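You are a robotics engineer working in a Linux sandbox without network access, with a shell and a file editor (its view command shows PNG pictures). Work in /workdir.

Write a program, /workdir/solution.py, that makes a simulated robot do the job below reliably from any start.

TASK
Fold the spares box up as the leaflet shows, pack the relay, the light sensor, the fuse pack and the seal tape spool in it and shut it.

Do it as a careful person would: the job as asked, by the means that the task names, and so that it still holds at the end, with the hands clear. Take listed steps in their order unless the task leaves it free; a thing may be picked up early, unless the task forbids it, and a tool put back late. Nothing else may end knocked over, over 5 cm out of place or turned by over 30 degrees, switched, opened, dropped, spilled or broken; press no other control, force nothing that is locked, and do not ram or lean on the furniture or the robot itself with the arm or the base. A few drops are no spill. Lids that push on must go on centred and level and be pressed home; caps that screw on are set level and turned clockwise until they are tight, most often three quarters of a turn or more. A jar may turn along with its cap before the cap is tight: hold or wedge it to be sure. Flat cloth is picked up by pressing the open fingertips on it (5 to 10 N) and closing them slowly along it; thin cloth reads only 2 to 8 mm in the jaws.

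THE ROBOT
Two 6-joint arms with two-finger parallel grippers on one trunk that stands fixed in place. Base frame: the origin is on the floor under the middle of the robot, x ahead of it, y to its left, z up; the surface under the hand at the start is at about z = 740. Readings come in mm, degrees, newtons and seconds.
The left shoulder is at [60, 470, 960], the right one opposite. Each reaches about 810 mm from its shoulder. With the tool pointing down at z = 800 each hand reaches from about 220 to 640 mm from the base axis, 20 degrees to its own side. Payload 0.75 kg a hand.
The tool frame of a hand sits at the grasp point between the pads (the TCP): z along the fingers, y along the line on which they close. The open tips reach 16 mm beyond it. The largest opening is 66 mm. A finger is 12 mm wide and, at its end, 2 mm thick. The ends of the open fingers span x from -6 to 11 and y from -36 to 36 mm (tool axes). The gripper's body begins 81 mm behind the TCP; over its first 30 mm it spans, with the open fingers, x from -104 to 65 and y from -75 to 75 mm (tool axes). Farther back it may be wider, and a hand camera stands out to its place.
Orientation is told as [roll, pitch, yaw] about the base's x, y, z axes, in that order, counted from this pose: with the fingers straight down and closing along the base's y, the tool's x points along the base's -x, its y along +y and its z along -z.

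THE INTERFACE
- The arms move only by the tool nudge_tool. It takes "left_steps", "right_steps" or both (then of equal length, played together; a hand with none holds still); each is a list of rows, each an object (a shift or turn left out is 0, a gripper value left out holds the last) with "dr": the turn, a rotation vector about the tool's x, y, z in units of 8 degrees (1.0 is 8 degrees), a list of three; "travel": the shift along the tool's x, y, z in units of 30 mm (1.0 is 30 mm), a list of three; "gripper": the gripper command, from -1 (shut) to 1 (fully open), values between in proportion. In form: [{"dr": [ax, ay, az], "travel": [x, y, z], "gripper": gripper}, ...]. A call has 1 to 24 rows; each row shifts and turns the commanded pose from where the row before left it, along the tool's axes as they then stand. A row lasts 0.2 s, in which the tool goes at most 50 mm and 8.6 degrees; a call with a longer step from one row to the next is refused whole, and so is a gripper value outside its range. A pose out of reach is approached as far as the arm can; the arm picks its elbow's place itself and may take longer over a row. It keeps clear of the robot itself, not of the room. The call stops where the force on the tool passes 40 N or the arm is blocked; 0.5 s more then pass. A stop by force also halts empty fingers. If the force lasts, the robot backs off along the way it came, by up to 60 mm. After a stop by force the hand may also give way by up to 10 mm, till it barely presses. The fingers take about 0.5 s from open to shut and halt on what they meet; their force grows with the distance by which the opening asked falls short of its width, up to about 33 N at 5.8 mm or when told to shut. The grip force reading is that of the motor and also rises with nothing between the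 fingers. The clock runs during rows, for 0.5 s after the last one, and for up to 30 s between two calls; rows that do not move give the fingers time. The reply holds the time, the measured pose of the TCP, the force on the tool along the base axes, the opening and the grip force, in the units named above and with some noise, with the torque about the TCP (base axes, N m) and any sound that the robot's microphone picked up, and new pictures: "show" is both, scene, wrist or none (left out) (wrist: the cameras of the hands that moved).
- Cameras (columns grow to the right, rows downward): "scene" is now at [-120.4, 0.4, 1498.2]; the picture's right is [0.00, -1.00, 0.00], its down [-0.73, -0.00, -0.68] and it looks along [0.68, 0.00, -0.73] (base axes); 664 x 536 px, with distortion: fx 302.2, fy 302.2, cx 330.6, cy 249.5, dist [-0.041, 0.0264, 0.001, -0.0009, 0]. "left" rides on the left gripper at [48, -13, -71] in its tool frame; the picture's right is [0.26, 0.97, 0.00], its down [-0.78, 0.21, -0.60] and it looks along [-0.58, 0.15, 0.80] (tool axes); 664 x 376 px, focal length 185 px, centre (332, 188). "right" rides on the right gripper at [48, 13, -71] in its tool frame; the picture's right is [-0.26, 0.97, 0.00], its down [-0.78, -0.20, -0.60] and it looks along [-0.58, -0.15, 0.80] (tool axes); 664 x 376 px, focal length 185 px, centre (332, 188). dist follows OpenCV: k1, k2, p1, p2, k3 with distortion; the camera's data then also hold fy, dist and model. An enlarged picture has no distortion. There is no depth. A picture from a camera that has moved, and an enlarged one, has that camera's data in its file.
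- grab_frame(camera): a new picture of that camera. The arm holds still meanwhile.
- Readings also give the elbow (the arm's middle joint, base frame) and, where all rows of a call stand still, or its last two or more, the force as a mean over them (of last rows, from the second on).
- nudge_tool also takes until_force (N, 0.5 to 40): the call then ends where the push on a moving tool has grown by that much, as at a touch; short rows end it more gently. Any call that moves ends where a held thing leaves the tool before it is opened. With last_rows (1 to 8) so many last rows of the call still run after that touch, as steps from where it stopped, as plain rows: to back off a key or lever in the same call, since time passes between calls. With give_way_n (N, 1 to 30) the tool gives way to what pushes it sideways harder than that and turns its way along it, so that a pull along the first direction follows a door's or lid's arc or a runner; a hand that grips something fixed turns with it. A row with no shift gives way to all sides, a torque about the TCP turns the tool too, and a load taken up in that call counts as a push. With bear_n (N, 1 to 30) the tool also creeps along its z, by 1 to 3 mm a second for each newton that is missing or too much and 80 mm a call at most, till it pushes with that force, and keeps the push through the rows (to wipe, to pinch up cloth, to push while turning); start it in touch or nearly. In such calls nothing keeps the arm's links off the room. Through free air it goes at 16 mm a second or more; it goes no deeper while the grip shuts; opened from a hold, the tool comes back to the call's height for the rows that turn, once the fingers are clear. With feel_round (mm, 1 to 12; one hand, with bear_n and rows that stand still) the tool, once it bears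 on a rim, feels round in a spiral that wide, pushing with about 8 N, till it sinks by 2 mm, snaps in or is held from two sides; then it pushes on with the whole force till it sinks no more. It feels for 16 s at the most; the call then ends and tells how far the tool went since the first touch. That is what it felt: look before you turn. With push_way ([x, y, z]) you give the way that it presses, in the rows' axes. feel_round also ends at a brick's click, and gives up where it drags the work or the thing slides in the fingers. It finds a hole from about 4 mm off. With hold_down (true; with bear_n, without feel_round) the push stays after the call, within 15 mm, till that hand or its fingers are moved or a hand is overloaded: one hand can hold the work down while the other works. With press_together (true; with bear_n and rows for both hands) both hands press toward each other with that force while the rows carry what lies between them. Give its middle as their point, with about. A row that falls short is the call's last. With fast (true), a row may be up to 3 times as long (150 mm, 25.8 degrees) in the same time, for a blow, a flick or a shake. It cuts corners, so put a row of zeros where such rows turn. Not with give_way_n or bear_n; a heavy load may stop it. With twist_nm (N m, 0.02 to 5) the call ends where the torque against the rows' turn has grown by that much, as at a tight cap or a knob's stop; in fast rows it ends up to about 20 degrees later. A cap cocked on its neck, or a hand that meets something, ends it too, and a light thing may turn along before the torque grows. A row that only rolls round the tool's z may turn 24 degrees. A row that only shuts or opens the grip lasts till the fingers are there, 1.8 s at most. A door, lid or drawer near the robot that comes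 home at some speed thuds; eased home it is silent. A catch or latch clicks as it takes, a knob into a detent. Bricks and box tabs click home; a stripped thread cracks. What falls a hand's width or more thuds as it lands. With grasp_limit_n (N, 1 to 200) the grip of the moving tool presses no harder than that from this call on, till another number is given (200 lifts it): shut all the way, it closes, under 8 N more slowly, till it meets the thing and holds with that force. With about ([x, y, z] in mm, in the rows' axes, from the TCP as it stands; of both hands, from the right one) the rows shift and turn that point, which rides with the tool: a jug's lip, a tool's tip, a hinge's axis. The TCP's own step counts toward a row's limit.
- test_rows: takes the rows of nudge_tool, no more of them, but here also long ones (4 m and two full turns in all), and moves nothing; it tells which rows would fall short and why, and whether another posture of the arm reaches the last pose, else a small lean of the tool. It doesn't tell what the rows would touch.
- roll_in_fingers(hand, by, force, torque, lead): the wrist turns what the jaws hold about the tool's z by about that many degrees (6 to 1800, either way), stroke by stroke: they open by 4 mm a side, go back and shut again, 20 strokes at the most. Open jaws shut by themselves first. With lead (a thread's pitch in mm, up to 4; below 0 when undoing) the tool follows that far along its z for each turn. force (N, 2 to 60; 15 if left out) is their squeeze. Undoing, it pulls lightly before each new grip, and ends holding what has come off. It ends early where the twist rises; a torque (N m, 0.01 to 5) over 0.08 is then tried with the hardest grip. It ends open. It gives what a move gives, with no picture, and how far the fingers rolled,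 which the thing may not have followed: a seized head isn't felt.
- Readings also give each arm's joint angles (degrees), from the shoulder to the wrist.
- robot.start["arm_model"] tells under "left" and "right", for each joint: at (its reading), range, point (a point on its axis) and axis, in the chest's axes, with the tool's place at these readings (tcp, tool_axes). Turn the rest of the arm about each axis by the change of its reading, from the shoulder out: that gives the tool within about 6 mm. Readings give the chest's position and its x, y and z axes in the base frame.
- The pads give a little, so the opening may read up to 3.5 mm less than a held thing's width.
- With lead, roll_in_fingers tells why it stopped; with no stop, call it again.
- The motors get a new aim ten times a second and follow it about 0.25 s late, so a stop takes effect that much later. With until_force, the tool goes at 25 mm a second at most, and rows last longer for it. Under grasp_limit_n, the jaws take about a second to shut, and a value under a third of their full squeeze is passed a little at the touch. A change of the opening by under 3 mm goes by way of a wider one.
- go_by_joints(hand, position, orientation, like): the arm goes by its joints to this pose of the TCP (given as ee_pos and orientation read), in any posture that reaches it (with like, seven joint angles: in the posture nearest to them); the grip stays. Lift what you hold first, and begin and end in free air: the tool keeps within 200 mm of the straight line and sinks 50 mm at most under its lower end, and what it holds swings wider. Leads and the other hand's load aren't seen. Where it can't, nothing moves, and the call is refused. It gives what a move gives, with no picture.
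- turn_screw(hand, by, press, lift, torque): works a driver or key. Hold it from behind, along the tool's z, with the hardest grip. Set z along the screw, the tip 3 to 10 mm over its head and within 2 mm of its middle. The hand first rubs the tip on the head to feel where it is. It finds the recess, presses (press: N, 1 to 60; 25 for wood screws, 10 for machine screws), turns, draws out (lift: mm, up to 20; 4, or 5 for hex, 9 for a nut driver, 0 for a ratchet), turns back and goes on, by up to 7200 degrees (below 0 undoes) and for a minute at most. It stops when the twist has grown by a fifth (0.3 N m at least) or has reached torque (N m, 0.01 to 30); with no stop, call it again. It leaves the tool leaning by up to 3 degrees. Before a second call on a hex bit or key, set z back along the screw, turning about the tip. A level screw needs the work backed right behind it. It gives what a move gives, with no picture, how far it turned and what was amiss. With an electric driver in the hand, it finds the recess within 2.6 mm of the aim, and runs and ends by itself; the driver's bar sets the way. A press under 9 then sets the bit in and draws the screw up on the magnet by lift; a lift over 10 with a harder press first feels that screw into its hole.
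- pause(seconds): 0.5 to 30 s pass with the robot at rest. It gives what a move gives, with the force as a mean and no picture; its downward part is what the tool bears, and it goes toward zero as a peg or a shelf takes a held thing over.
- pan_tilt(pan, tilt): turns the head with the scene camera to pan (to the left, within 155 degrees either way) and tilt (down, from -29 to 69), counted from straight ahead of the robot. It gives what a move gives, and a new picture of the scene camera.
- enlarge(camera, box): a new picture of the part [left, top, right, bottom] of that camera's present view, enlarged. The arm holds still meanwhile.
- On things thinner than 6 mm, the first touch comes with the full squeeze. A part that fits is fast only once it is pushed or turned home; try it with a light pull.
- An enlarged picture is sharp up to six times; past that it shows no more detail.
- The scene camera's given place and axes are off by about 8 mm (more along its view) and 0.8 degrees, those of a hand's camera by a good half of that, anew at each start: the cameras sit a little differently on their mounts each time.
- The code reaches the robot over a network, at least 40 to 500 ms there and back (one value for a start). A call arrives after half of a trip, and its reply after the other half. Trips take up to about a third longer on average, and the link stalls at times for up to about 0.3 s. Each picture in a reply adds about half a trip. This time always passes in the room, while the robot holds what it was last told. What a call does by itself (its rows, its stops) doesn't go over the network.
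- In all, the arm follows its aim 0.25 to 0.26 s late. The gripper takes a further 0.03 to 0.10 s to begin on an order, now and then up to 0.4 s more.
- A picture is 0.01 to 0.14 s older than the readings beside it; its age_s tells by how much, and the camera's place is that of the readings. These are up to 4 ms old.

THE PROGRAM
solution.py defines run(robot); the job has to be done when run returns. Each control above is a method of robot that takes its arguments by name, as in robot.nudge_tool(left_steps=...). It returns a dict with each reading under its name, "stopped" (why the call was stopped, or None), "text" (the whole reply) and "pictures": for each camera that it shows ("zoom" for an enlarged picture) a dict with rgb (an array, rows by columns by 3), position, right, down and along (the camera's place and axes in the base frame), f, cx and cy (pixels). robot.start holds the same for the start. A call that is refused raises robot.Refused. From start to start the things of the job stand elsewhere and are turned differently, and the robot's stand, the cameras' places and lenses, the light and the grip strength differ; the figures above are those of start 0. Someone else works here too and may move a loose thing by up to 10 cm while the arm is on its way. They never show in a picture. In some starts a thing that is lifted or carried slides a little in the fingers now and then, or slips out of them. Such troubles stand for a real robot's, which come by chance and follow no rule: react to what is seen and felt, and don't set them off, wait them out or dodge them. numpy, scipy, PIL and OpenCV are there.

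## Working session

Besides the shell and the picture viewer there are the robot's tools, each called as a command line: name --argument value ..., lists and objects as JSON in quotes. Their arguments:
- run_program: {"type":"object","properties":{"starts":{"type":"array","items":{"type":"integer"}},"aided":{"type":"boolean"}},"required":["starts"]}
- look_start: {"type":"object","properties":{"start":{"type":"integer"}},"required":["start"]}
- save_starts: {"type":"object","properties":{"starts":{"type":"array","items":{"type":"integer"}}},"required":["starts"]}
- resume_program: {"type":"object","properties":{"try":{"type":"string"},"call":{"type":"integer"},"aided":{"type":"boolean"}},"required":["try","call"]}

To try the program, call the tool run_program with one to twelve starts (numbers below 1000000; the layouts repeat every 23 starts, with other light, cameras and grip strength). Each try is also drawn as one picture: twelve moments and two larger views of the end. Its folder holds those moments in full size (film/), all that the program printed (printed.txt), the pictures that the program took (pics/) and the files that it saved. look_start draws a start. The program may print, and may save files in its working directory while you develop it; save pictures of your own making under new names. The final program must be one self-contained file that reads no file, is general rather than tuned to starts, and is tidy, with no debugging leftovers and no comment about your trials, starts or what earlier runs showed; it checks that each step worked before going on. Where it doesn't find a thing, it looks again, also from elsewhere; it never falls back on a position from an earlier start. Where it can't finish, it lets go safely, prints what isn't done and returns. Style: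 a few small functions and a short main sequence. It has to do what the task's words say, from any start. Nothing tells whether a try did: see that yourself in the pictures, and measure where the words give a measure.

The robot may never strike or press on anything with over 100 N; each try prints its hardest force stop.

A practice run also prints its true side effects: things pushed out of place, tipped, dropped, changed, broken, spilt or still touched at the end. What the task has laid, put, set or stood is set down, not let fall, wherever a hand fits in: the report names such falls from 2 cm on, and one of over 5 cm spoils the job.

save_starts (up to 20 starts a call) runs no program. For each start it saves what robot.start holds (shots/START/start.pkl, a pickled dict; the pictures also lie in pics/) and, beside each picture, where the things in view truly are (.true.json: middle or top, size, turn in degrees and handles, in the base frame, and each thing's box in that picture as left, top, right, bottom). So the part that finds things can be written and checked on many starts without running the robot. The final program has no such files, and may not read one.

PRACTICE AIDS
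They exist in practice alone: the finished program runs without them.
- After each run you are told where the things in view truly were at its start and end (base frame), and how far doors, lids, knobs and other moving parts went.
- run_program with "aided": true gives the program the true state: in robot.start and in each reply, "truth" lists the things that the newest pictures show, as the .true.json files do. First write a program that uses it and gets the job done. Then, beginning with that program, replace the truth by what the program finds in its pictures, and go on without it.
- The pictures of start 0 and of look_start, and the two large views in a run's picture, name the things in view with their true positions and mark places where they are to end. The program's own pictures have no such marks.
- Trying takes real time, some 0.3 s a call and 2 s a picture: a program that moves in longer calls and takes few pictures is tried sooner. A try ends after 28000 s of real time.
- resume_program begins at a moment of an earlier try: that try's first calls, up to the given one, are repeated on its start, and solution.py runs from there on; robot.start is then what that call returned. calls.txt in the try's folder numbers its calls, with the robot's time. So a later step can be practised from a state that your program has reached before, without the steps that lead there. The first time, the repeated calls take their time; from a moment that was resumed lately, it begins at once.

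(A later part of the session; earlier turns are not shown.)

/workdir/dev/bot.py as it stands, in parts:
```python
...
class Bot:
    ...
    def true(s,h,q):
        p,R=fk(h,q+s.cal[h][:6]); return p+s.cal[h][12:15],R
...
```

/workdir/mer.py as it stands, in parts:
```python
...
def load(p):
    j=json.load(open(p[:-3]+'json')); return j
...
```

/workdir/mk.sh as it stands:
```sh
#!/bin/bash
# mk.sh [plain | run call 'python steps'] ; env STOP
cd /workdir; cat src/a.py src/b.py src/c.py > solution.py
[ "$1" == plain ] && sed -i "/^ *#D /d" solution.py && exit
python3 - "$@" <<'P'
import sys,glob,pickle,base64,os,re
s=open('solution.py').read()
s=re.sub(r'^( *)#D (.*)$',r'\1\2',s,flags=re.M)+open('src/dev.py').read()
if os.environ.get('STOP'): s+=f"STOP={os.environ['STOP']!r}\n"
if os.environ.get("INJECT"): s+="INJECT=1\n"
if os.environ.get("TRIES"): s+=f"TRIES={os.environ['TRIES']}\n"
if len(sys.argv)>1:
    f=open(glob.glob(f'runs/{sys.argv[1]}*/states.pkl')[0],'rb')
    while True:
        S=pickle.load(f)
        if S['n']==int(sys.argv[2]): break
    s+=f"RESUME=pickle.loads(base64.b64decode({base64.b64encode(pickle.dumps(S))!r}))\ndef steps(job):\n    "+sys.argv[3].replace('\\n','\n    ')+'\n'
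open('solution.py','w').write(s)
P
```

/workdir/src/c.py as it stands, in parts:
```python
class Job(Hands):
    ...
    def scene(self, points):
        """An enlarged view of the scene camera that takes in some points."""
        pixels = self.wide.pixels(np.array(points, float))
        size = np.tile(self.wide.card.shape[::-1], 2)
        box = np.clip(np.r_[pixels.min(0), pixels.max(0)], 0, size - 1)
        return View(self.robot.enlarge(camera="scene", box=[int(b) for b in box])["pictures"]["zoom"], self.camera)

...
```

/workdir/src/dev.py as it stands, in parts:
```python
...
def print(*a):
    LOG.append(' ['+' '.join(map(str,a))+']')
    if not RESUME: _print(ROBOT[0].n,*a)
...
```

```bash
cd /workdir && sed -n 900,1300p solution.py
```

```text
    def act():
        nonlocal calibrated
        job.park()
        if job.box is not None:
            job.turn_head(next(pans))
        job.table_edge, job.table_side = job.search().table_edges()
        job.look()
        fit = job.close_up().fit_blank(job.box)
        if fit is None:
            raise Trouble("the scene camera does not make out the blank")
        job.camera = fit[0]
        shots = [shot for arm in job.arms for shot in survey(job, arm)]
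        if job.look() > 3:
            raise Trouble("the blank has been moved")
        for _ in range(2):
            fit_arms(job, shots)
        job.table_edge, job.table_side = job.overview().table_edges()
        calibrated = True

    attempt(job, "finding the blank", act, lambda: calibrated)


# ---------------------------------------------------------------- holding and sliding the box

def holding_pose(job, arm, u, v, tilt, swing, w=3, force=0):
    return job.box.pose((u, v, w), slant(tilt, (90 + swing) * job.inward(arm)), push=DOWN * force)


def holding_swing(job, arm, spot):
    """The room left in the joints by the best swing of a holding hand, and that swing."""
    def room(swing):
        pose = holding_pose(job, arm, *spot, swing)
        return min(arm.plan([raised(pose, 70), pose])[0], 8)

    swing = max((0, -20, 20, -40, 40), key=room)
    return room(swing), swing


def hold(job, arm, *spot, force=26):
    """Press the box down on the table with the shut fingertips at u, v and some tilt."""
    pose = partial(holding_pose, job, arm, *spot, holding_swing(job, arm, spot)[1])
    job.approach(arm, lambda: [pose()])
    job.go(arm, pose(w=12), step=20)
    job.go(arm, pose(w=4), pose(force=.6 * force), step=5)
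    job.press(arm, force)
    if job.look() > 12:
        raise Trouble("the box has moved under the hand")


def side_grip(job, arm, sign, v, tilt, box=None, w=26, gap=0, force=0):
    """The pose in which the jaws straddle a standing side."""
    z = slant(tilt, 90 * job.inward(arm))
    return (box or job.box).pose((86.6 * sign, v, w), z, push=DOWN * force, gap=gap, edge=5)


def rim_grip(job, tilt=50, box=None, w=31, gap=0, force=0, back=0):
    """The pose in which the jaws straddle the front wall from the robot's side, clear of the lid's way."""
    z = slant(tilt, 180)
    return (box or job.box).pose(vec(48, -68.2, w) - z * back, z, push=DOWN * force, gap=gap, edge=5)


def take_wall(job, arm, grip, gap=44):
    """Lower the open jaws over a wall and shut them on it."""
    job.approach(arm, lambda: [grip(gap=gap)], height=60)
    job.go(arm, grip(gap=gap))
    if job.grip(arm, 0) < .5:
        raise Trouble("the jaws have missed the wall")


def wall_grips(job):
    """The ways to take hold of a standing wall: arm, grip and its height."""
    if job.box.angles["inner wall"] > 80:
        return [(job.front, partial(rim_grip, job, tilt), 31) for tilt in (35, 42, 50)]
    signs = [sign for end, sign in ENDS if job.box.angles[end + " side"] > 70]
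    if not signs:
        raise Trouble("no wall stands")
    return [(arm, partial(side_grip, job, arm, sign, -25 * job.inward(arm), tilt), 26)
            for tilt, arm, sign in product((25, 38), job.arms, signs)]


def slide(job):
    """Take the box by a standing wall and slide it to its station, square to the robot."""
    x, y, leeway = job.station

    def goal():
        return Box((x, y, 90 * np.sign(job.box.place[2])), job.box.angles)

    def room(choice):
        arm, grip, _ = choice
        return min(arm.plan([raised(grip(), 60), grip(), grip(box=goal())])[0], 10)

    def act():
        arm, grip, w = max(wall_grips(job), key=room)
        take_wall(job, arm, grip)
        job.go(arm, grip(w=w + 3), grip(box=goal(), w=w + 3), grip(box=goal(), w=w - 1))
        job.box = goal()
        job.grip(arm, 44)
        job.lift(arm, 70)

    def done():
        job.look()
        return job.box.distance(goal()) < 1.3 * leeway

    if job.box.distance(goal()) > leeway:
        attempt(job, "sliding the box", act, done, placed=False)


# ---------------------------------------------------------------- creasing flat panels

ENDS = ("near", 1), ("far", -1)

# A panel, the arm that folds it, a point on its hinge, the way to its edge and its width; the way
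# the fingers lean along the hinge, by how much, and outwards; the angle to which it is overbent,
# and for how many seconds; and u, v and tilt of the other hand's hold.
Crease = namedtuple("Crease", "panel arm hinge out width along lean splay top wait spot")


def edge_pose(job, fold, angle, lift=0, squeeze=0, away=0, w=0, inset=0, deep=0):
    """The pose in which the inner face of the outer finger meets a panel's edge at some angle."""
    axes, tipped = np.stack([fold.out, fold.along, UP], 1), turn(V, -angle)
    point = (vec(away, 0, 1.5 + w) + tipped @ vec(fold.width - inset, 0, -1.5)
             + deep * vec(-np.sin(np.radians(fold.splay)), 0, -1))
    return job.box.pose(fold.hinge + axes @ point, axes @ turn(V, fold.splay) @ slant(fold.lean, 90), -fold.along,
                        axes @ tipped @ vec(-squeeze, 0, lift), 66, fold.out)


def feel_table(job, fold):
    """Touch the table beside a panel's edge; returns the crease at the height that was felt."""
    arm, edge = fold.arm, partial(edge_pose, job, fold)
    job.go(arm, edge(0, away=6, w=10), step=20)
    job.go(arm, edge(0, away=5, w=2), edge(0, -2, away=5), step=3)
    return fold._replace(hinge=fold.hinge + UP * np.clip(job.tip(arm)[2] - arm.goal.tip[2], -2, 4))


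def pry(job, fold):
    """Dig a fingertip in under a flat panel's cut edge and lift it, so that it stays off the table."""
    arm, edge = fold.arm, partial(edge_pose, job, fold)
    for squeeze, dig in (11, 7), (13, 10), (16, 12):
        job.work(arm, edge(0, -dig, away=4), edge(0, -dig, 3), edge(0, -dig, squeeze), step=2, rest=1)
        job.work(arm, edge(3, 1, squeeze), step=2)
        job.work(arm, *[edge(20 * k, 5 * k, squeeze) for k in (.4, .7, 1)], step=3, rest=2)
        top = 20 + np.clip(np.degrees((arm.goal.tip - job.tip(arm))[2] / fold.width), 0, 5)
        job.work(arm, edge(top, 5, squeeze), rest=3)
        slip = (arm.goal.tip - job.tip(arm)) @ job.box.axes @ fold.out
        job.work(arm, edge(top, 2.5, 2), edge(top, away=8), edge(0, away=5, w=1.5), step=5)
        if slip < 15:
            return
    raise Trouble("the edge does not lift")


def crease(job, fold):
    """Get under a panel and overbend it, so that it springs back to about upright."""
    arm = fold.arm
    hold(job, job.other(arm), *fold.spot)
    job.hover(arm, edge_pose(job, fold, 0, away=5), edge_pose(job, fold, fold.top))
    fold = feel_table(job, fold)
    if job.box.angles[fold.panel] < 15:
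        pry(job, fold)
    edge = partial(edge_pose, job, fold)
    job.work(arm, edge(0, -2, away=4), edge(0, -2, 5, away=-1), edge(12, 3, 7, deep=3), edge(24, 5, 7, deep=4),
             edge(36, 5, 4, deep=6), step=4)
    angles = [a for a in (75, 95, 115, 130, 142, 152) if a < fold.top] + [fold.top] * 2
    job.trace(arm, [edge(55, 4, 2, deep=10)] + [edge(a, 4 + max(0, a - 120) / 9, inset=10) for a in angles], 6, 15)
    job.call("pause", seconds=fold.wait)
    job.work(arm, *[edge(fold.top - d, lift, inset=10) for d, lift in ((15, 4), (40, 2), (60, 0))],
             edge(fold.top / 2 - 5, away=8))
    job.lift(arm, 70)
    job.lift(job.other(arm))


def room_for(job, fold):
    """Degrees of joint travel, or half millimetres of room on the table, that a crease leaves."""
    start = edge_pose(job, fold, 0, away=5)
    rail = [(start.tip + start.axes @ vec(0, y, -112))[0] for y in (-75, 75)]
    edge = job.box.point(*fold.hinge + fold.out * fold.width)[0]
    return min(fold.arm.plan([raised(start, 80), start, edge_pose(job, fold, fold.top)])[0],
               holding_swing(job, job.other(fold.arm), fold.spot)[0],
               (min(rail) - 215) / 2, (625 - max(rail)) / 2, (edge - job.table_edge) / 2)


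def side_creases(job, end, sign):
    """The ways to crease a side, the preferred ones first."""
    for (u, v, spot), arm in product(((0, 10, -35), (30, 30, -35), (30, 10, -55), (30, 55, -10)),
                                     (job.front, job.back)):
        way = job.inward(arm)
        for lean in (30, 42)[::sign]:
            yield Crease(end + " side", arm, vec(86.6 * sign, spot * way, 0), out=U * sign, width=48, along=V * way,
                         lean=lean, splay=9, top=160, wait=8, spot=(u, v * way, 42))


def handiest(job, creases):
    return max(creases, key=lambda fold: min(room_for(job, fold), 8))


def fold_side(job, end, sign):
    """Stand up the near or the far side."""
    def done():
        job.look(end + " side", end + " front ear", end + " back ear")
        return job.box.angles[end + " side"] > 80

    attempt(job, f"folding the {end} side", lambda: crease(job, handiest(job, side_creases(job, end, sign))), done)


def fold_lid_panel(job, fold, least):
    def done():
        job.look(fold.panel)
        return job.box.angles[fold.panel] > least

    attempt(job, "folding the " + fold.panel, partial(crease, job, fold), done)


# ---------------------------------------------------------------- ears and front wall

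def fold_ear(job, end, sign, way):
    """Turn in the ear of the near or far side at the front (way 1) or the back (way -1)."""
    arm, name = (job.front, end + " front ear") if way > 0 else (job.back, end + " back ear")
    mirror = vec(sign, way, 1)

    def pad(angle, force=0, radius=42, away=0):
        hand = turn(UP, -np.clip(angle, 0, 90))
        ear = turn(UP, -angle)
        point = vec(86.6, -68.2, 15) + ear @ vec(1.5 + 6 * abs((hand.T @ ear)[1, 0]) + away, -radius, 0)
        z = turn(V, np.interp(angle, (0, 90, 140), (8, 0, -20))) @ slant(27, 90)
        return job.box.pose(mirror * point, mirror * z, mirror * (hand @ -V), mirror * (ear @ -U * force), 50,
                            mirror * (hand @ U), edge=5)

    def act():
        hold(job, job.other(arm), -32 * sign, *((35, 38) if way > 0 else (-15, 32)), force=20)
        start = pad(-40, radius=38, away=8)
        job.hover(arm, start, pad(45), pad(90), pad(162), height=60)
        job.go(arm, start, step=15)
        job.work(arm, pad(-10, 1), pad(20, 2), pad(50, 2))
        job.trace(arm, [pad(a, 2.5) for a in (80, 105, 130, 150, 162, 162)], 10, 7)
        job.call("pause", seconds=4)
        job.work(arm, pad(140, 1), pad(115), pad(95), pad(90, away=10))
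        job.lift(arm, 70)
        job.lift(job.other(arm))

    def done():
        job.look(name, end + " side")
        return job.box.angles[name] > 78

    attempt(job, "turning in the " + name, act, done)


def under_front(job, angle, lift=0, radius=84, w=0, gap=0, u=0):
    """The pose of the finger under the strip that makes the front wall, raised by some angle."""
    tipped, tilt = turn(U, -angle), np.interp(angle, (0, 90), (35, 25))
    point = vec(u, -71.6, 1.5 + w) + tipped @ vec(0, -radius, -4)
    return job.box.pose(point, slant(tilt, 90), U, tipped @ UP * lift, gap, V)


def over_front(job, angle, gap, force):
    """The pose of the finger that rolls the inner wall over the top of the standing front wall."""
    tipped, tilt = turn(U, -angle), np.interp(angle, (30, 90, 120), (25, 5, 0))
    point = (vec(0, -71.6, 49.5) + turn(U, -min(angle * .8, 90)) @ UP * 6.8
             + tipped @ vec(0, -1.5 - 2 * max(0, tipped[2, 2]), 32))
    return job.box.pose(point, slant(tilt, 90), U, tipped @ V * force, gap, V, edge=5)


def start_front(job):
    """Lift the box by a side, get a finger under the front strip and bend it up a little."""
    arm, holder = job.front, job.back
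    side, under = partial(side_grip, job, holder, 1, -20, 25), partial(under_front, job, u=55)

    def act():
        take_wall(job, holder, side)
        job.hover(arm, under(0, radius=125, w=12), under(45), height=60)
        job.go(arm, under(0, radius=125, w=12), step=15)
        job.go(holder, side(w=62), step=8)
        job.go(arm, under(0, radius=86, w=12), step=8)
        job.move({arm: [under(18, 1)], holder: [side(force=6)]}, step=5)
        job.move({arm: [under(32, 3), under(45, 3)], holder: [side(force=8)] * 2}, step=6, rest=4)
        job.move({arm: [under(30), under(15), under(0, radius=92, w=8)], holder: [side(force=2)] * 3}, step=10)
        job.go(arm, under(0, radius=125, w=8))
        job.grip(holder, 40)
        job.lift(holder, 70)
        job.lift(arm)

    def done():
        job.look("front wall")
        return job.box.angles["front wall"] > 9

    attempt(job, "raising the front wall", act, done)


def behind_front(job, v, w, tilt, gap):
    """The pose in which the outer finger meets the outside of a half rolled front wall."""
    return job.box.pose((0, v, w), slant(tilt, 90), U, gap=gap, finger=-V)


def roll_from_flat(job):
    """Raise the front strip and turn its end over and down into the tray."""
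    arm, under, over = job.front, partial(under_front, job), partial(over_front, job)
    job.hover(arm, under(0, radius=125, w=8), under(85), over(135, 33, 0), height=60)
    job.go(arm, under(0, radius=125, w=8), under(0, radius=92, w=8))
    job.work(arm, under(15, 1), under(30, 2), under(45, 2), step=10)
    job.work(arm, under(65, 2, gap=50), step=6)
    job.trace(arm, [under(85, 2, gap=50), over(25, 50, 3), over(50, 50, 4), over(70, 50, 5), over(90, 50, 6)], 8, 15)
    job.trace(arm, [over(105, 46, 7), over(120, 39, 7), over(135, 33, 5)], 8, 10)


def roll_from_half(job):
    """Do the same with a strip that has been rolled before and has sprung back."""
    arm, behind, over = job.front, partial(behind_front, job), partial(over_front, job)
    job.hover(arm, behind(-165, 28, 42, 66), over(135, 33, 0), height=60)
    job.go(arm, behind(-165, 28, 42, 66))
    job.work(arm, behind(-100, 32, 42, 66), behind(-74, 38, 38, 47), behind(-73, 38, 20, 39), step=7)
    job.trace(arm, [over(105, 39, 6), over(120, 39, 7), over(135, 33, 5)], 8, 10)


def astride_front(job, u, v, w, force=0, gap=0):
    """The pose in which the jaws straddle the rolled front wall from above."""
    return job.box.pose((u, v, w), DOWN, U, DOWN * force, gap)


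def latch(job):
    """Ease one hand's pinch on the rolled wall and press the wall's top home with the other."""
    arm, front, clear = job.back, job.front, raised(job.back.goal, 70)

    def ridge(towards, w, force=0):
        return job.box.pose((58, -66, w), slant(40, towards), turn(UP, towards) @ -V, DOWN * force, edge=5)

    top = max((partial(ridge, towards) for towards in (180, 195, 210, 225)),
              key=lambda top: min(arm.plan([clear, top(75), top(52)])[0], 12))
    job.go(arm, raised(arm.goal, 0), clear, top(75), top(60), step=15)
    job.go(front, front.goal, rest=5, grasp_limit_n=6)
    job.go(arm, top(54, 2), top(52, 18), step=5, rest=3)
    job.press(arm, 34)
    job.call("pause", seconds=1.5)
    job.go(front, front.goal._replace(gap=66), rest=5, grasp_limit_n=200)
    job.lift(front, 60)
    job.go(arm, top(54), top(80), clear, step=20)


def roll_front(job):
    """Raise the front wall, roll it over the ears and press its tabs into their slots."""
    arm = job.front

    def act():
        hold(job, job.back, 0, 36, 43)
        roll, w = (roll_from_flat, 12) if job.box.angles["inner wall"] < 25 else (roll_from_half, 18)
        roll(job)
        job.press(job.back, 18)
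        job.work(arm, astride_front(job, -25, -62, w + 2, 3, 33), step=5)
        job.work(arm, astride_front(job, -25, -68.2, w, 4, 0), step=5, rest=3)
        latch(job)

    def done():
        job.look(("front wall", "wall top", "inner wall"), "front wall")
        return job.clicks > 0 and job.box.angles["front wall"] > 75

    job.clicks = 0
    attempt(job, "locking the front wall", act, done, tries=7)
    for name in "front wall", "wall top", "inner wall", "near front ear", "far front ear":
        job.box.angles[name] = 90.


# ---------------------------------------------------------------- packing

def locate(job, spare):
    """Where a spare lies; the hands' cameras look for it if the scene camera does not see it."""
    place = job.overview().find(spare)
    for arm in job.arms:
        for x, y in (330, 330), (520, 330), (420, 120):
            if place is None:
                job.travel(arm, Pose(vec(x, y * arm.side, TABLE + 170), leaning(0, -30 * arm.side), ZERO, 66))
                place = job.wrist(arm)[0].find(spare)
                job.park()
    if place is None:
        raise Trouble("it is not to be seen")
    return place


def slot(job, spare):
    """u and v of a spare's place in the box."""
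    return spare.slot[0] * job.front.side, spare.slot[1]


def carrying_path(job, arm, spare, place, tilt, towards, skew):
    """The poses from a spare on the table to its place in the box, low but for crossing the wall."""
    axes = turn(turn(UP, towards) @ U, skew) @ leaning(tilt, towards)
    pick = Pose(vec(*place[:2], TABLE + 8) - axes @ U * 5, axes)
    (u, v), way = slot(job, spare), job.inward(arm)

    def over(v, w):
        return job.box.pose((u, v, w), slant(tilt, 90 * way), -V * way, edge=5)

    if job.box.spot(place)[1] * way > -140:
        return [pick, raised(pick, 68), over(v, 76), over(v, 10)]
    return [pick, raised(pick, 32), over(-135 * way, 40), over(-125 * way, 76), over(v, 76), over(v, 10)]


def choose_grasp(job, spare, place):
    """The room that the handiest grasp leaves, its arm, and its tilt, bearing and skew."""
    def room(grasp):
        path = carrying_path(job, arm, spare, place, *grasp)
        return job.room(arm, raised(path[0], 70), *path)

    def merit(grasp):
```

```bash
cd /workdir && sed -n 1300,1600p solution.py; cat src/dev.py; ls dev runs | head -80; ls start0/pics
```

```text
    def merit(grasp):
        tilt, towards, skew = grasp
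        turning = max(0, abs(wrap(towards + 90 * arm.side)) - 90)
        return room(grasp) - abs(skew) / 2 - abs(tilt - 20) / 10 - turning / 30

    arm = job.arms[int(place[1] < job.box.place[1])]
    bearings = np.arange(0, 120, 30) * -arm.side if spare.width == 50 else (place[2], place[2] + 180)
    best = max(product((20, 10, 25, 0), bearings, (0, -8, 8, -16, 16)), key=merit)
    return room(best), arm, *best


def way_clear(job, spare, place, room):
    """The shift that brings a spare away from the tray's walls, or to where a hand has room for it."""
    spot, half = job.box.spot(place), vec(86.6, 68.2, 0)
    outside = spot - np.clip(spot, -half, half)
    if not outside.any():
        return job.box.axes @ (np.clip(spot, np.minimum(45 - half, 0), np.maximum(half - 45, 0)) - spot)
    if norm(outside) < 60 or choose_grasp(job, spare, place)[0] >= room:
        return job.box.axes @ outside * max(0, 60 / norm(outside) - 1)
    way = vec(450, 300 * np.sign(place[1]), 0) - vec(*place[:2], 0)
    return way * 70 / norm(way)


def drag(job, place, way):
    """Press the shut fingertips on a spare and draw it along."""
    def path(tilt):
        axes = leaning(tilt, bearing(-way))
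        top = Pose(vec(*place[:2], TABLE + 20) - axes @ U * 8, axes, DOWN * 6)
        end = top._replace(tip=top.tip + way, push=top.push + way * 2 / norm(way))
        return [raised(top, 70), raised(top, 12), top, end, raised(end, 70)]

    arm, tilt = max(product(job.arms, (15, 25, 5, 35, 45)), key=lambda pair: job.room(pair[0], *path(pair[1])))
    job.travel(arm, *path(tilt))
    job.go(arm, *path(tilt)[1:], step=8)
    job.park()


def alike(spare, a, b):
    """Whether two sightings of a spare agree."""
    return norm(a[:2] - b[:2]) < 12 and (spare.width == 50 or abs(wrap(2 * (a[2] - b[2]))) < 40)


def hover_over(job, spare, place):
    """Bring a hand over a spare and look again till two sightings agree; returns the arm and its path()."""
    seen = []
    for _ in range(4):
        _, arm, tilt, towards, skew = choose_grasp(job, spare, place)
        path = partial(carrying_path, job, arm, spare, place, tilt, towards, skew)
        job.hover(arm, path()[0]._replace(gap=66), *path(), height=70)
        if any(alike(spare, place, other) for other in seen):
            return arm, path
        seen.append(place)
        place = job.wrist(arm)[0].find(spare, near=place)
        if place is None:
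            job.park()
            place = locate(job, spare)
        elif alike(spare, place, seen[-1]):
            askew = 0 if spare.width == 50 else wrap(2 * (place[2] - towards)) / 2
            path = partial(carrying_path, job, arm, spare, place, tilt, towards + askew, skew)
            if arm.plan(path())[0] > 0:
                return arm, path
    raise Trouble("no grasp of it is found")


def take(job, spare, place):
    """Grip a spare; returns the arm and its path() into the box."""
    gap = min(66, spare.width + 18) if norm(job.box.spot(place)) < 110 else 66
    arm, path = hover_over(job, spare, place)
    pick = path()[0]._replace(gap=gap)
    job.go(arm, raised(pick, 60), pick)
    if job.grip(arm, 0) < 15:
        raise Trouble("the jaws have missed it")
    return arm, path


def misplacement(job, spare):
    """How far a spare lies from its place, and how far it juts out of the room that wings and flap leave."""
    place = job.scene([job.box.point(u, v) for u in (-150, 120) for v in (-130, 130)]).find(spare)
    if place is None:
        return np.inf, np.inf
    middle = job.box.spot(place)
    u, v, _ = (middle + spare.shape @ turn(UP, place[2]).T @ job.box.axes).T
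    return norm(middle[:2] - slot(job, spare)), np.max([abs(u) - 75, -48 - v, v - 72])


def pack(job, spare):
    """Pick up a spare and set it down in its place in the box; each try widens the allowances."""
    tries, laid = 0, False

    def act():
        nonlocal laid
        place, laid = locate(job, spare), False
        way = way_clear(job, spare, place, room=3 * tries)
        if norm(way) > 20:
            drag(job, place, way)
            place = locate(job, spare)
        arm, path = take(job, spare, place)
        arm.loaded = True
        *over, down = path()
        job.go(arm, *over[1:], step=15)
        job.go(arm, *(path()[-2:] if job.look() > 8 else [down]), step=8, rest=2)
        job.grip(arm, min(66, job.gap(arm) + 8))
        arm.loaded, laid = False, True
        job.lift(arm, 80)

    def done():
        nonlocal tries
        tries += 1
        job.look()
        distance, jut = misplacement(job, spare)
        return (laid or tries > 2) and max(distance - 18, jut) < 3 * (tries - 1)

    attempt(job, "packing the " + spare.name, act, done)


def pack_spares(job):
    job.station = *job.station[:2], 25
    for spare in SPARES:
        pack(job, spare)


def check_spares(job):
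    """Pack anew any spare that has got into the lid's way."""
    slide(job)
    for spare in SPARES:
        if misplacement(job, spare)[1] > 3:
            pack(job, spare)


# ---------------------------------------------------------------- the lid

def on_lid(point, wall, lid=0):
    """Where a point of the flat lid gets to when the back wall and the lid are turned up."""
    hinge, height = vec(0, 71.6, 1.5), V * 48
    return hinge + turn(U, wall) @ (height + turn(U, lid) @ (point - hinge - height))


def take_rim(job):
    take_wall(job, job.front, partial(rim_grip, job))
    job.go(job.front, rim_grip(job, force=10))


def start_lid(job):
    """Lift the lid by a wing, so that it stays a little off the table."""
    arm = job.back

    def wing(angle, gap=0):
        z = turn(U, .9 * angle) @ turn(V, -10) @ slant(35, -90)
        return job.box.pose(on_lid(vec(78, 195, 22), angle), z, V, gap=gap, edge=5)

    def act():
        take_rim(job)
        job.hover(arm, wing(0, 44), wing(55), height=60)
        job.go(arm, wing(0, 44))
        job.grip(arm, 0)
        job.go(arm, wing(15), wing(30), wing(45), wing(55), step=10, rest=5)
        job.go(arm, wing(40), wing(30), step=10)
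        for hand in arm, job.front:
            job.grip(hand, 44)
            job.lift(hand)

    def done():
        job.look("back wall")
        return job.box.angles["back wall"] > 9

    attempt(job, "raising the back wall", act, done)


def lid_push(box, wall, lid, radius=100, force=0):
    """The pose of the finger behind the lid when the back wall and the lid are turned up."""
    return box.pose(on_lid(vec(0, 119.6 + radius, -1.5), wall, lid), slant(40, -90),
                    push=turn(U, wall + lid) @ UP * force)


def swing_lid(job):
    """Push the lid up and most of the way over while the other hand keeps the box in place."""
    arm, front = job.back, job.front
    take_rim(job)
    push = partial(lid_push, job.box)
    job.hover(arm, push(7, 0, 195), push(20, 0, 118), push(90, 0), push(90, 90))
    job.go(arm, push(7, 0, 195), push(7, 0, 118), push(20, 0, 118))
    job.go(arm, push(40, 0, 120, 1), push(60, 0, 118, 1), push(80, 0, 110, 1), push(90, 0, force=2))
    job.go(arm, push(90, 15, force=3), *[push(90, lid, force=2) for lid in (30, 45, 57)], step=8)
    job.grip(front, 22)
    clear = rim_grip(job, gap=22, back=50)
    job.go(front, clear, clear._replace(tip=clear.tip + job.box.axes @ vec(0, -70, 10)), step=10)
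    job.box.angles.update({"back wall": 90., "lid": 55.})


def tuck_flap(job):
    """With one finger against the front wall, push the flap in over it with the other as the lid sinks."""
    arm, front, push = job.back, job.front, partial(lid_push, job.box)

    def tuck(v, w):
        return job.box.pose((0, v, w), slant(62, 90), U, gap=42, finger=DOWN, edge=5)

    job.travel(front, tuck(-150, 90), tuck(-115, 45), tuck(-69, 45), tuck(-69, 25))
    job.look("lid")
    job.move({arm: [push(90, 70, force=2)], front: [tuck(-115, 45)]}, step=8)
    job.go(front, tuck(-85, 45), tuck(-69, 45), step=5)
    job.move({arm: [push(88, 81, force=4)], front: [tuck(-69, 25)]}, step=4, rest=2)
    if job.tip(arm)[2] > push(90, 75).tip[2]:
        raise Trouble("the lid does not go down")
    job.move({arm: [push(88, 85, force=4)], front: [tuck(-100, 27)]}, step=5)
    job.go(arm, push(90, 90, force=4), push(90, 90, force=8), step=5, rest=10)
    job.go(front, tuck(-140, 100), step=20)
    job.lift(arm, 90)


def look_at_lid(job):
    """Measure the lid, which may be shut or have sprung back; returns whether it is shut."""
    job.call("pause", seconds=12)
    view = job.scene([job.box.point(u, v, w) for u in (-170, 150) for v in (-170, 260) for w in (0, 130)])
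    job.box = view.fit_lid(job.box)
    job.look("flap")
    angles = job.box.angles
    return angles["back wall"] + angles["lid"] > 170 and angles["flap"] > 55


def press_shut(job):
    """Press the lid's front edge and the top of the front wall down flat."""
    def top(w, force=0):
        return job.box.pose((0, -65, w), DOWN, -V, DOWN * force, edge=5)

    job.approach(job.front, lambda: [top(62), top(52)], height=40)
    job.go(job.front, top(62), top(54, 2), top(52, 18), step=6, rest=10)
    job.lift(job.front)


def shut(job):
    """Swing the lid over, tuck its wings and flap in and press it home."""
    def act():
        swing_lid(job)
        tuck_flap(job)

    attempt(job, "shutting the lid", act, partial(look_at_lid, job))
    attempt(job, "pressing the lid home", partial(press_shut, job), partial(look_at_lid, job), placed=False)


# ---------------------------------------------------------------- the job

def folding_y(job):
    """A y for the box at which its front strip, and if possible its lid, are clear of the spares."""
    view, way = job.overview(), job.front.side
    places = [view.find(spare) for spare in SPARES]
    ys = [place[1] * way for place in places if place is not None and abs(place[0] - 405) < 150]
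    least, most = [y + 322 for y in ys if y < 0], [y - 232 for y in ys if y > 0]
    return way * np.clip(min([max([15] + least)] + most), -20, 50)


def fold_tray(job):
    """Stand up the sides, turn in the four ears and lock the front wall over the front two."""
    y = folding_y(job)
    ways = zip(*(side_creases(job, *end) for end in ENDS))
    near_first = handiest(job, (fold for pair in ways for fold in pair)).panel == "near side"
    first, second = ENDS if near_first else ENDS[::-1]
    fold_side(job, *first)
    job.station = 405 if near_first else max(430, job.table_edge + 155), y, 15
    fold_side(job, *second)
    job.station = 405, y, 15
    for way in 1, -1:
        for end, sign in ENDS:
            fold_ear(job, end, sign, way)
    start_front(job)
    roll_front(job)


def fold_lid(job):
    """Crease the wings and the flap while the table still backs the lid."""
    y = 150 * job.front.side
    for end, sign in ENDS:
        job.station = max(415, job.table_edge + 143) if end == "near" else 415, y, 20
        fold_lid_panel(job, Crease(end + " wing", job.back, vec(82 * sign, 205, 0), out=U * sign, width=40, along=-V,
                                   lean=38, splay=12, top=160, wait=8, spot=(0, 150, 42)), least=87)
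    fold_lid_panel(job, Crease("flap", job.back, vec(35, 252.7, 0), out=V, width=39, along=-U,
                               lean=22, splay=12, top=135, wait=2, spot=(-25, 150, 45)), least=68)
    job.station = 425, 10 if job.front.side > 0 else min(-10, job.table_side - 400), 30


def run(robot):
    job = Job(robot)
    try:
        calibrate(job)
        fold_tray(job)
        pack_spares(job)
        fold_lid(job)
        check_spares(job)
        start_lid(job)
        shut(job)
        print("The box is folded, packed and shut.")
    except (Unfinished, Trouble) as why:
        print(f"Not done: {why}, and the steps after it.")
# ---- dev hooks
import pickle, builtins, base64, time, traceback
np.set_printoptions(precision=1, suppress=True, linewidth=200)
class Counting:
    def __init__(s, robot, n): s.r=robot; s.n=n; s.start=robot.start; s.Refused=robot.Refused; s.truth=robot.start.get('truth'); s.t=0
    def __getattr__(s, k):
        def f(**a):
            s.n+=1; r=getattr(s.r,k)(**a); s.truth=r.get('truth',s.truth); s.t=r.get('t',s.t)
            if k in('enlarge','grab_frame'): s.pic=next(iter(r['pictures'].values())); s.picn=s.n
            for l in r['text'].split('\n'):
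                if l.startswith('heard'): (LOG.append if 'click' in l else print)(f' {l}')
            return r
        return f
def truth(job):
    T={t['name'].replace('spares box ',''):t for t in job.robot.truth or []}; b=T.get('spares box')
    if not b: return None
    near='right' if job.box.place[2]<0 else 'left'; A={}
    for n,t in T.items():
        if 'now' in t:
            n=n.replace('lid wing','wing').replace('lid flap','flap').replace(near,'near').replace('left','far').replace('right','far'); A[n]=t['now']
    return vec(*b['centre'][:2],wrap(b['yaw']+90)),A,b['tilt'],T
def short(n): return ''.join(w[0] for w in n.split()) if ' ' in n else n[:2]
def state(job):
    T=truth(job)
    if not T: return ''
    old=getattr(job,'old',{}); job.old={**old,**{n:a for n,a in T[1].items() if abs(a-old.get(n,0))>1.5}}
    return ' '.join(f'{short(n)}:{a:.0f}' for n,a in sorted(T[1].items()) if abs(a-old.get(n,0))>1.5)+(f' tilt{T[2]}' if T[2] else '')
_look=Job.look
def look(job,*folds):
    b0=job.box; d=_look(job,*folds); T=truth(job); b=job.box; o=''
    pickle.dump(dict(pic={k:v for k,v in job.robot.pic.items() if k!='rgb'},n=job.robot.picn,camera=job.camera,before=(b0.place,b0.angles),after=(b.place,b.angles),folds=folds,truth=T and T[:3],off=getattr(job,'off',0)),open('looks.pkl','ab'))
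    if T and hasattr(job,'off'):
        e=b.place-T[0]-job.off
        if norm(e[:2])>2 or abs(e[2])>1: o+=f' ERR{e}'
        o+=''.join(f' {short(n)}?{b.angles[n]:.0f}/{T[1][n]:.0f}' for f in folds for n in([f] if isinstance(f,str) else f) if n in T[1] and abs(b.angles[n]-T[1][n])>4)
    if d>4: o+=f' moved{d:.0f}'
    if d>35 and hasattr(job,'off'): print('moved',round(d))
    if not T: o+=''.join(f' {short(f)}={b.angles[f]:.0f}' for f in folds if isinstance(f,str))
    LOG.append(o+(' '+state(job) if folds else '')); return d
Job.look=look
LOG=[]
_print=print
def flush():
    o=' '.join(''.join(LOG).split()); LOG.clear()
    if o: open('log.txt','a').write(o+'\n')
    if o and RESUME: _print(o)
def print(*a):
    LOG.append(' ['+' '.join(map(str,a))+']')
    if not RESUME: _print(ROBOT[0].n,*a)
ROBOT=[0]
def note(job,tag,arm=None,box=False):
    o=f' |{tag}'; T=truth(job)
    if box and T: e=T[0]+getattr(job,'off',0)-job.box.place; o+=" B%d,%d,%d"%(*(job.box.axes.T@vec(*e[:2],0))[:2].round(),round(e[2]))
    if arm: o+=" e%d,%d,%d F%d,%d,%d"%(*(job.box.axes.T@(job.tip(arm)-arm.goal.tip)).round(),*(job.box.axes.T@job.reply[arm.name+'_contact_force']).round())
    LOG.append(o+' '+state(job))
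_attempt=attempt
def attempt(job,what,act,done,**k):
    flush(); LOG.append(f'{job.robot.n} {what.replace("the ","")}:')
    if job.box: pickle.dump(dict(n=job.robot.n,what=what,job={k:v for k,v in job.__dict__.items() if k not in('robot','reply','wide','arms','box')},box=(job.box.place,job.box.angles),arms=[{k:tuple(v) if k in('goal','rest') else v for k,v in a.__dict__.items()} for a in job.arms]),open('states.pkl','ab'))
    _attempt(job,what,act,done,**({**k,'tries':TRIES} if TRIES else k))
    if what=='finding the blank':
        T=truth(job); job.off=job.box.place-T[0] if T else 0; LOG.append(f' {job.box.place} off{job.off} edge{job.table_edge},{job.table_side}')
    if STOP and STOP in what: raise Unfinished('dev stop')
def restore(robot,S):
    job=Job.__new__(Job); job.station=(405,15); job.table_side=413; Hands.__init__(job,robot); robot.n=S['n']; job.__dict__.update(S['job']); job.box=Box(*S['box']); job.wide=View.__new__(View); job.wide.__dict__.update(S['job']['wide_']); job.wide.card=np.zeros((536,664))
    for a,d in zip(job.arms,S['arms']): a.__dict__.update({k:Pose(*v) if k in('goal','rest') else v for k,v in d.items()})
    return job
_init=Job.__init__
def init(job,robot): _init(job,robot); job.wide_={k:getattr(job.wide,k) for k in('position','axes','focal','centre')}
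Job.__init__=init
_fit_arms=fit_arms
def fit_arms(job,shots):
    k=[0]; f=View.fit_blank
    def g(v,b): r=f(v,b); k[0]+=r is not None; return r
    View.fit_blank=g
    try: _fit_arms(job,shots)
    finally: View.fit_blank=f; LOG.append(f' {k[0]}/{len(shots)}')
_dts=misplacement
def misplacement(job,sp): d=_dts(job,sp); LOG.append(f' d{d[0]:.0f}j{d[1]:.0f}'); return d
def spoil(job,spare,u,v,w=76):
    place=locate(job,spare); arm,path=take(job,spare,place); path=path(); end=path[-2]._replace(tip=path[-2].tip+job.box.axes@(vec(u,v,0)-vec(*slot(job,spare),0)))
    job.go(arm,*path[1:-2],end,step=15); job.go(arm,raised(end,w-76)); job.grip(arm,min(66,job.gap(arm)+10)); job.lift(arm,40); job.park(); job.look(); print('spoilt',spare.name,job.box.spot(locate(job,spare)))
_drag=drag
def drag(job,place,way): _drag(job,place,way); LOG.append(f' drag{job.box.spot(place)[:2]}by{(way@job.box.axes)[:2]}')
_take=take
def take(job,spare,place): r=_take(job,spare,place); LOG.append(f' take{job.box.spot(r[1]()[0].tip)[:2]}g{job.gap(r[0]):.0f}'); return r
TRIES=0; STOP=None; RESUME=None
_run=run
def run(robot):
    robot=ROBOT[0]=Counting(robot,0); t=time.time()
    try:
        if RESUME: 
            try: steps(restore(robot,RESUME))
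            except (Unfinished,Trouble) as why: print('Not done',why)
        else: _run(robot)
    except Exception: flush(); _print(traceback.format_exc()[-900:])
    flush(); _print(robot.n,'calls',int(robot.t),'s')
INJECT=None
def inject(job,k):
    if INJECT and not hasattr(job,'injected') and int(job.robot.start['left_ee_pos'][0]*10)%2==k: job.injected=1; raise Trouble(f'inject{k}')
_rfh=roll_from_half
def roll_from_half(job):
    if getattr(job,'injected',0)!=1: return _rfh(job)
    job.injected=2; arm, behind, over = job.front, partial(behind_front, job), partial(over_front, job)
    job.hover(arm, behind(-125, 28, 35, 66), over(135, 33, 0), height=60)
    job.go(arm, behind(-125, 28, 35, 66), behind(-75, 36, 35, 66), behind(-74, 38, 15, 50), step=8)
    job.trace(arm, [over(120, 39, 4), over(135, 33, 5)], 8, 10)
dev:
b_064.py
base0.py
bot.py
c_057.py
e1.py
e10.py
e11.py
e12.py
e13.py
e14.py
e15.py
e16.py
e17.py
e18.py
e19.py
e2.py
e20.py
e21.py
e3.py
e4.py
e5.py
e6.py
e7.py
e8.py
e9.py
fold.py
kin.py
lib.py
pry1.py
pry2.py
vis.py

runs:
002_start0
003_start0
004_start0
005_start0
006_start2
006_start5
006_start7
007_start19
008_start19
009_start19
010_start19
011_start19
012_start19
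013_start19
014_start19
015_start19
016_start19
017_start19
018_start19
019_start19
020_start19
021_start19
022_start19
023_start19
024_start19
025_start19
026_start19
027_start19
028_start19
029_start19
030_start19
031_start19
032_start19
033_start19
034_start19
035_start19
036_start19
037_start19
038_start19
039_start19
040_start19
041_start19
042_start19
043_start19
044_start19
045_start19
000_left.json
000_left.png
000_right.json
000_right.png
000_scene.json
000_scene.png
```

View /workdir/start0/pics/000_scene.png

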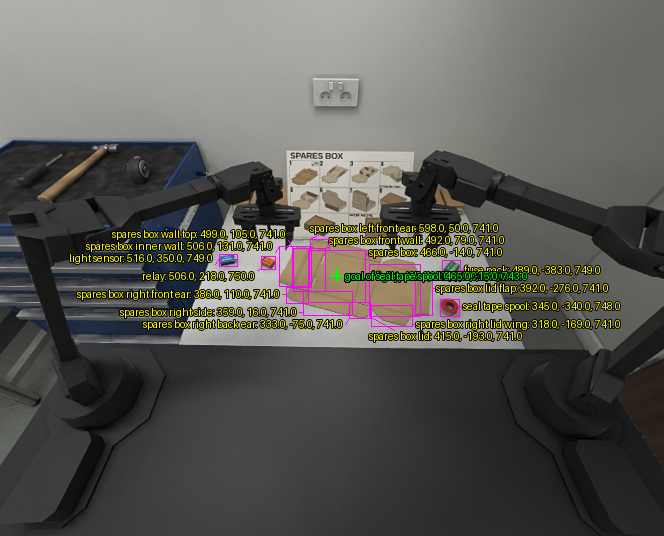

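```bash
cd /workdir && ls -la runs/002_start0/pics; cat runs/002_start0/solution.py | head -30; cat lk.py; ls runs | tail -50; df -h . | tail -1
```

```text
total 1644
drwxr-xr-x 2 agent agent   4096 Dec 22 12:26 .
drwxr-xr-x 3 agent agent   4096 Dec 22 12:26 ..
-rw-r--r-- 1 agent agent 436977 Jan  1  1970 002_zoom.png
-rw-r--r-- 1 agent agent 419689 Jan  1  1970 003_zoom.png
-rw-r--r-- 1 agent agent 400705 Jan  1  1970 004_zoom.png
-rw-r--r-- 1 agent agent 410946 Jan  1  1970 007_zoom.png
import numpy as np, pickle
def run(robot):
    print(robot.start.keys())
    for k,v in robot.start.items():
        if k!='pictures': print(k, v)
    r=robot.nudge_tool(left_steps=[{"travel":[0,1.5,-0.4]}]*4, right_steps=[{"travel":[0,-1.5,0]}]*4, show="scene")
    print(r['text'])
    print(r.keys())
    r=robot.enlarge(camera="scene", box=[275,140,425,260])
    print(r['text'])
    r=robot.enlarge(camera="scene", box=[280,145,355,205])
    r=robot.enlarge(camera="scene", box=[345,145,420,205])
    r=robot.enlarge(camera="scene", box=[280,185,355,245])
    r=robot.enlarge(camera="scene", box=[345,185,420,245])
    r=robot.enlarge(camera="scene", box=[260,215,460,345])
    print({k:v for k,v in r['pictures']['zoom'].items() if k!='rgb'})
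import sys,glob,pickle
from tv import *
from PIL import Image
def looks(run):
    d=glob.glob(f'runs/{run}' if run[-1]=='/' else f'runs/{run}*')[0]; f=open(d+'/looks.pkl','rb'); L=[]
    while True:
        try: L.append(pickle.load(f))
        except EOFError: break
    pics={}
    for p in glob.glob(d+'/pics/*zoom.json'):
        j=json.load(open(p)); pics.setdefault((round(j['f']),round(j['cx']),round(j['cy']),j['age_s']),p[:-4]+'png')
    for l in L:
        c=l['pic']; l['file']=pics.get((round(c['f']),round(c['cx']),round(c['cy']),c['age_s']))
    return [l for l in L if l['file']]
def view(l):
    c=dict(l['pic'],rgb=np.array(Image.open(l['file']).convert('RGB'))); return View(c,l['camera']),c['rgb']
def sheet(ims,cols,w=500):
    ims=[cv2.resize(i,(w,int(i.shape[0]*w/i.shape[1])),interpolation=cv2.INTER_AREA) for i in ims]; H=max(i.shape[0] for i in ims)
    ims=[np.pad(i,((0,H-i.shape[0]),(0,0),(0,0))) for i in ims]; ims+=[ims[0]*0]*(-len(ims)%cols)
    cv2.imwrite('pics/m.png',np.vstack([np.hstack(ims[i:i+cols]) for i in range(0,len(ims),cols)])[...,::-1])
if __name__=='__main__':
    L=looks(sys.argv[1]); ims=[]; lo,hi=eval(sys.argv[2])
    for l in L:
        if lo<=l['n']<=hi:
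            v,rgb=view(l); b=Box(*l['after']); im=overlay(v,b,rgb); cv2.putText(im,f"{l['n']} {v.agreement(b):.2f}",(5,20),0,.7,(255,0,0),2); ims.append(im)
    sheet(ims,int(sys.argv[3]),int(sys.argv[4]))
091_start64
091_start65
091_start78
091_start81
091_start83
091_start87
091_start88
092_start100
092_start101
092_start102
092_start103
092_start104
092_start105
092_start106
092_start107
092_start108
092_start109
093_start110
093_start111
093_start115
093_start116
093_start117
093_start118
093_start119
093_start120
093_start121
093_start122
094_start78
095_start78
096_start78
097_start1003
097_start1006
097_start1009
097_start1012
097_start1015
097_start1018
097_start1021
097_start1024
097_start1027
097_start1030
098_start2003
098_start2005
098_start2006
098_start2008
098_start2009
098_start2011
098_start2012
098_start2021
098_start21
098_start22
/dev/vda        252G  2.0G   80G   3% /
```

View /workdir/runs/002_start0/pics/002_zoom.png

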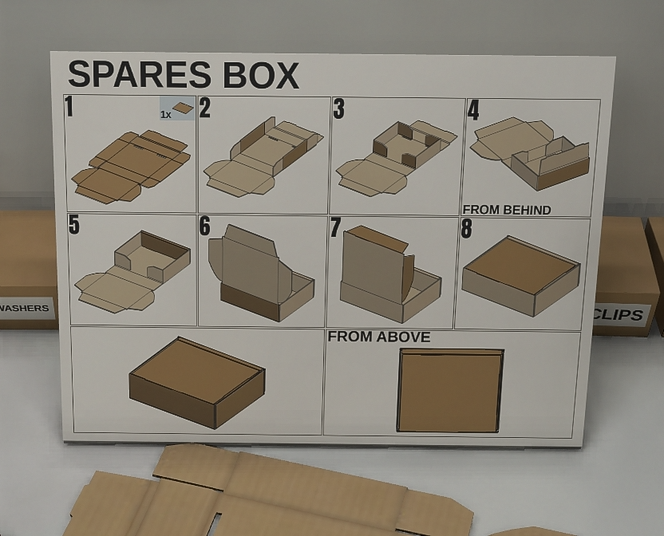

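View /workdir/runs/002_start0/pics/004_zoom.png

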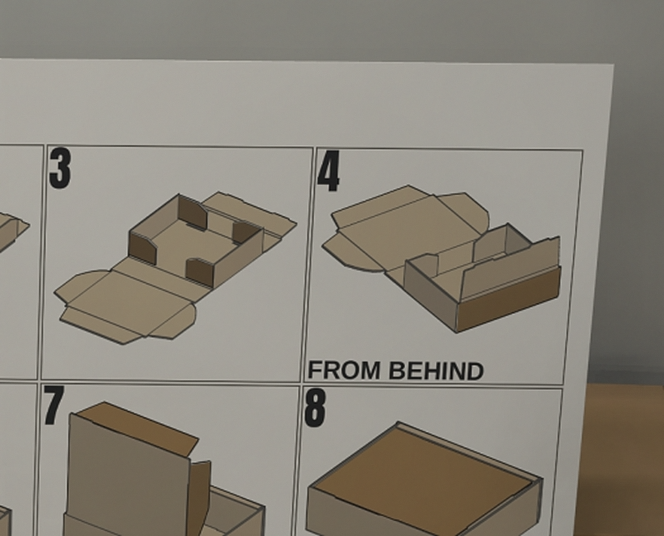

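```bash
cd /workdir && cp -r src src_098 && ls shots | head -30 && python3 - <<'P'
import json,glob
for d in sorted(glob.glob('shots/*'),key=lambda d:int(d.split('/')[1])):
    f=glob.glob(d+'/pics/*scene.true.json')
    if not f: continue
    T=json.load(open(f[0])); T=T if isinstance(T,list) else T.get('things',T)
    b=[t for t in T if t['name']=='spares box']
    if b: print(d.split('/')[1],[round(x) for x in b[0]['centre'][:2]],round(b[0]['yaw']),end=' | ')
P
cat tv.py | head -30; cat mock.py | head -30; STOP="seal tape spool" ./mk.sh
```

```text
0
1
10
11
12
13
14
15
16
17
18
19
2
23
24
25
26
27
28
29
3
30
31
32
33
34
35
36
37
38
0 [466, -14] 164 | 1 [460, -54] -157 | 2 [457, 67] 166 | 3 [408, -30] 7 | 4 [431, -57] 143 | 5 [423, 49] 173 | 6 [439, -125] 156 | 7 [415, -57] -163 | 8 [437, 13] 144 | 9 [469, 86] 149 | 10 [433, -15] -148 | 11 [414, 5] 163 | 12 [407, 50] -162 | 13 [413, 71] 158 | 14 [441, 60] -172 | 15 [408, -40] -152 | 16 [453, 89] 168 | 17 [448, 21] -159 | 18 [378, -135] 34 | 19 [421, 35] 173 | 23 [466, -14] 164 | 24 [460, -54] -157 | 25 [457, 67] 166 | 26 [408, -30] 7 | 27 [431, -57] 143 | 28 [423, 49] 173 | 29 [439, -125] 156 | 30 [415, -57] -163 | 31 [437, 13] 144 | 32 [469, 86] 149 | 33 [433, -15] -148 | 34 [414, 5] 163 | 35 [407, 50] -162 | 36 [413, 71] 158 | 37 [441, 60] -172 | 38 [408, -40] -152 | 39 [453, 89] 168 | 40 [448, 21] -159 | 41 [378, -135] 34 | 42 [421, 35] 173 | import pickle,json,time,sys
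exec(open('src/a.py').read()+open('src/b.py').read())
np.set_printoptions(precision=1,suppress=True,linewidth=200)
def zoomed(c,box):
    l,t,r,b=box; k=664/(r-l); H=int((b-t)*k); f=c['f']*k; cx=(c['cx']-l)*k; cy=(c['cy']-t)*k
    x,y=np.meshgrid((np.arange(664)-cx)/f,(np.arange(H)-cy)/f); q=x*x+y*y; g=1+c['dist'][0]*q+c['dist'][1]*q*q
    return dict(c,f=f,cx=cx,cy=cy,rgb=cv2.remap(c['rgb'],(x*g*c['f']+c['cx']).astype('f4'),(y*g*c['f']+c['cy']).astype('f4'),cv2.INTER_CUBIC))
def overlay(v,box,rgb):
    im=np.ascontiguousarray(rgb).copy()
    for n,(M,s) in box.panels().items(): cv2.polylines(im,[v.fine(PANELS[n][1]@M.T+s)],True,(0,90,255),1,cv2.LINE_AA,4)
    return im
if __name__=='__main__':
  L=pickle.load(open('lay.pkl','rb')); print(len(BLANK_RIM))
  for n in range(20):
    c=pickle.load(open(f'shots/{n}/start.pkl','rb'))['pictures']['scene']; v=View(c)
    P=v.pixels(np.array([(x,y,740) for x in(200,760) for y in(-520,520)],float)); v=View(zoomed(c,(*P.min(0),*P.max(0))))
    t=time.time(); b=max((v.fit_place(Box((430,0,h+d)),40) for h in(-90,90) for d in(-30,0,30)),key=v.match); T=L[n]['spares box']
    o=f"{n} {b.place[:2]-T[:2]} {wrap(b.place[2]-90-T[2]):.1f} ag{v.agreement(b):.2f} {time.time()-t:.1f}s e{v.table_edge()}"
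    for s in SPARES:
        p=v.find(s); T=L[n][s.name]; o+=' -' if p is None else f" {(p[:2]-T[:2]).round().astype(int)}{(p[2]-T[2]+90)%180-90:.0f}"
    print(o)
import sys,pickle,traceback,copy,types
src=''.join(open(f'src/{k}.py').read() for k in 'abc'); exec(src)
np.set_printoptions(precision=0,suppress=True,linewidth=200)
Arm.GIVE=Arm.GIVE*0; Arm.lag=lambda s,q:np.zeros(6)
HASH=[0]
import atexit; atexit.register(lambda:sys.stdout.write(f'hash {HASH[0]:.3f}\n'))
EDGES=pickle.load(open('edges.pkl','rb')); import os; FLIP=int(os.environ.get('FLIP',0)); SIDE=int(os.environ.get('SIDE',0))
def body(a,q,gap):
    P,_,p,R=a.chain(q); g=gap/2
    S=[(5,s*(g+1),0,0) for s in(1,-1)]+[(x,s*(g+10),-51,10) for s in(1,-1) for x in(-8,14)]+[(0,y,-112,16) for y in(-59,-30,0,30,59)]+[(-83,0,-116,22),(-50,0,-135,15),(48,-13*a.side,-90,12),(0,0,-150,32),(0,0,-190,30)]
    S=np.array(S,float); C=p+S[:,:3]@R.T
    return np.r_[C,[P[3]+(P[2]-P[3])*t for t in(0,.2,.4)]],np.r_[S[:,3],35,30,30]
class Fake:
    class Refused(Exception): pass
    def __init__(s):
        s.A={'left':Arm('left',1),'right':Arm('right',-1)}; s.q={h:a.postures(a.rest)[0] for h,a in s.A.items()}; s.cmd={h:a.chain(s.q[h])[2:] for h,a in s.A.items()}
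        s.gap={h:66 for h in s.A}; s.t=0; s.seen=set(); s.start=s.rd(); s.what=''; s.out=[]; s.n=0
    def rd(s):
        r=dict(t=s.t,stopped=None,text='click',pictures={'scene':None})
        for h,a in s.A.items():
            p,R=a.chain(s.q[h])[2:]; r.update({h+'_ee_pos':p-R@a.TIP,h+'_orientation':Rotation.from_matrix(R@a.UPRIGHT).as_euler('xyz',degrees=True),h+'_joint angles':np.insert(s.q[h]*a.signs,2,0),h+'_contact_force':np.zeros(3),h+'_finger_gap':max(s.gap[h],20)})
        return r
    def warn(s,k,t):
        if (s.what,k) not in s.seen: s.out.append(f'[{s.what}: {k} {t}]')
        s.seen.add((s.what,k))
    def check(s):
        HASH[0]+=float(np.abs(s.q['left']).sum()*1.3+np.abs(s.q['right']).sum()+s.gap['left']+2*s.gap['right'])
        Bd={h:body(a,s.q[h],s.gap[h]) for h,a in s.A.items()}
        for h in s.A:
            C,r=Bd[h]
```

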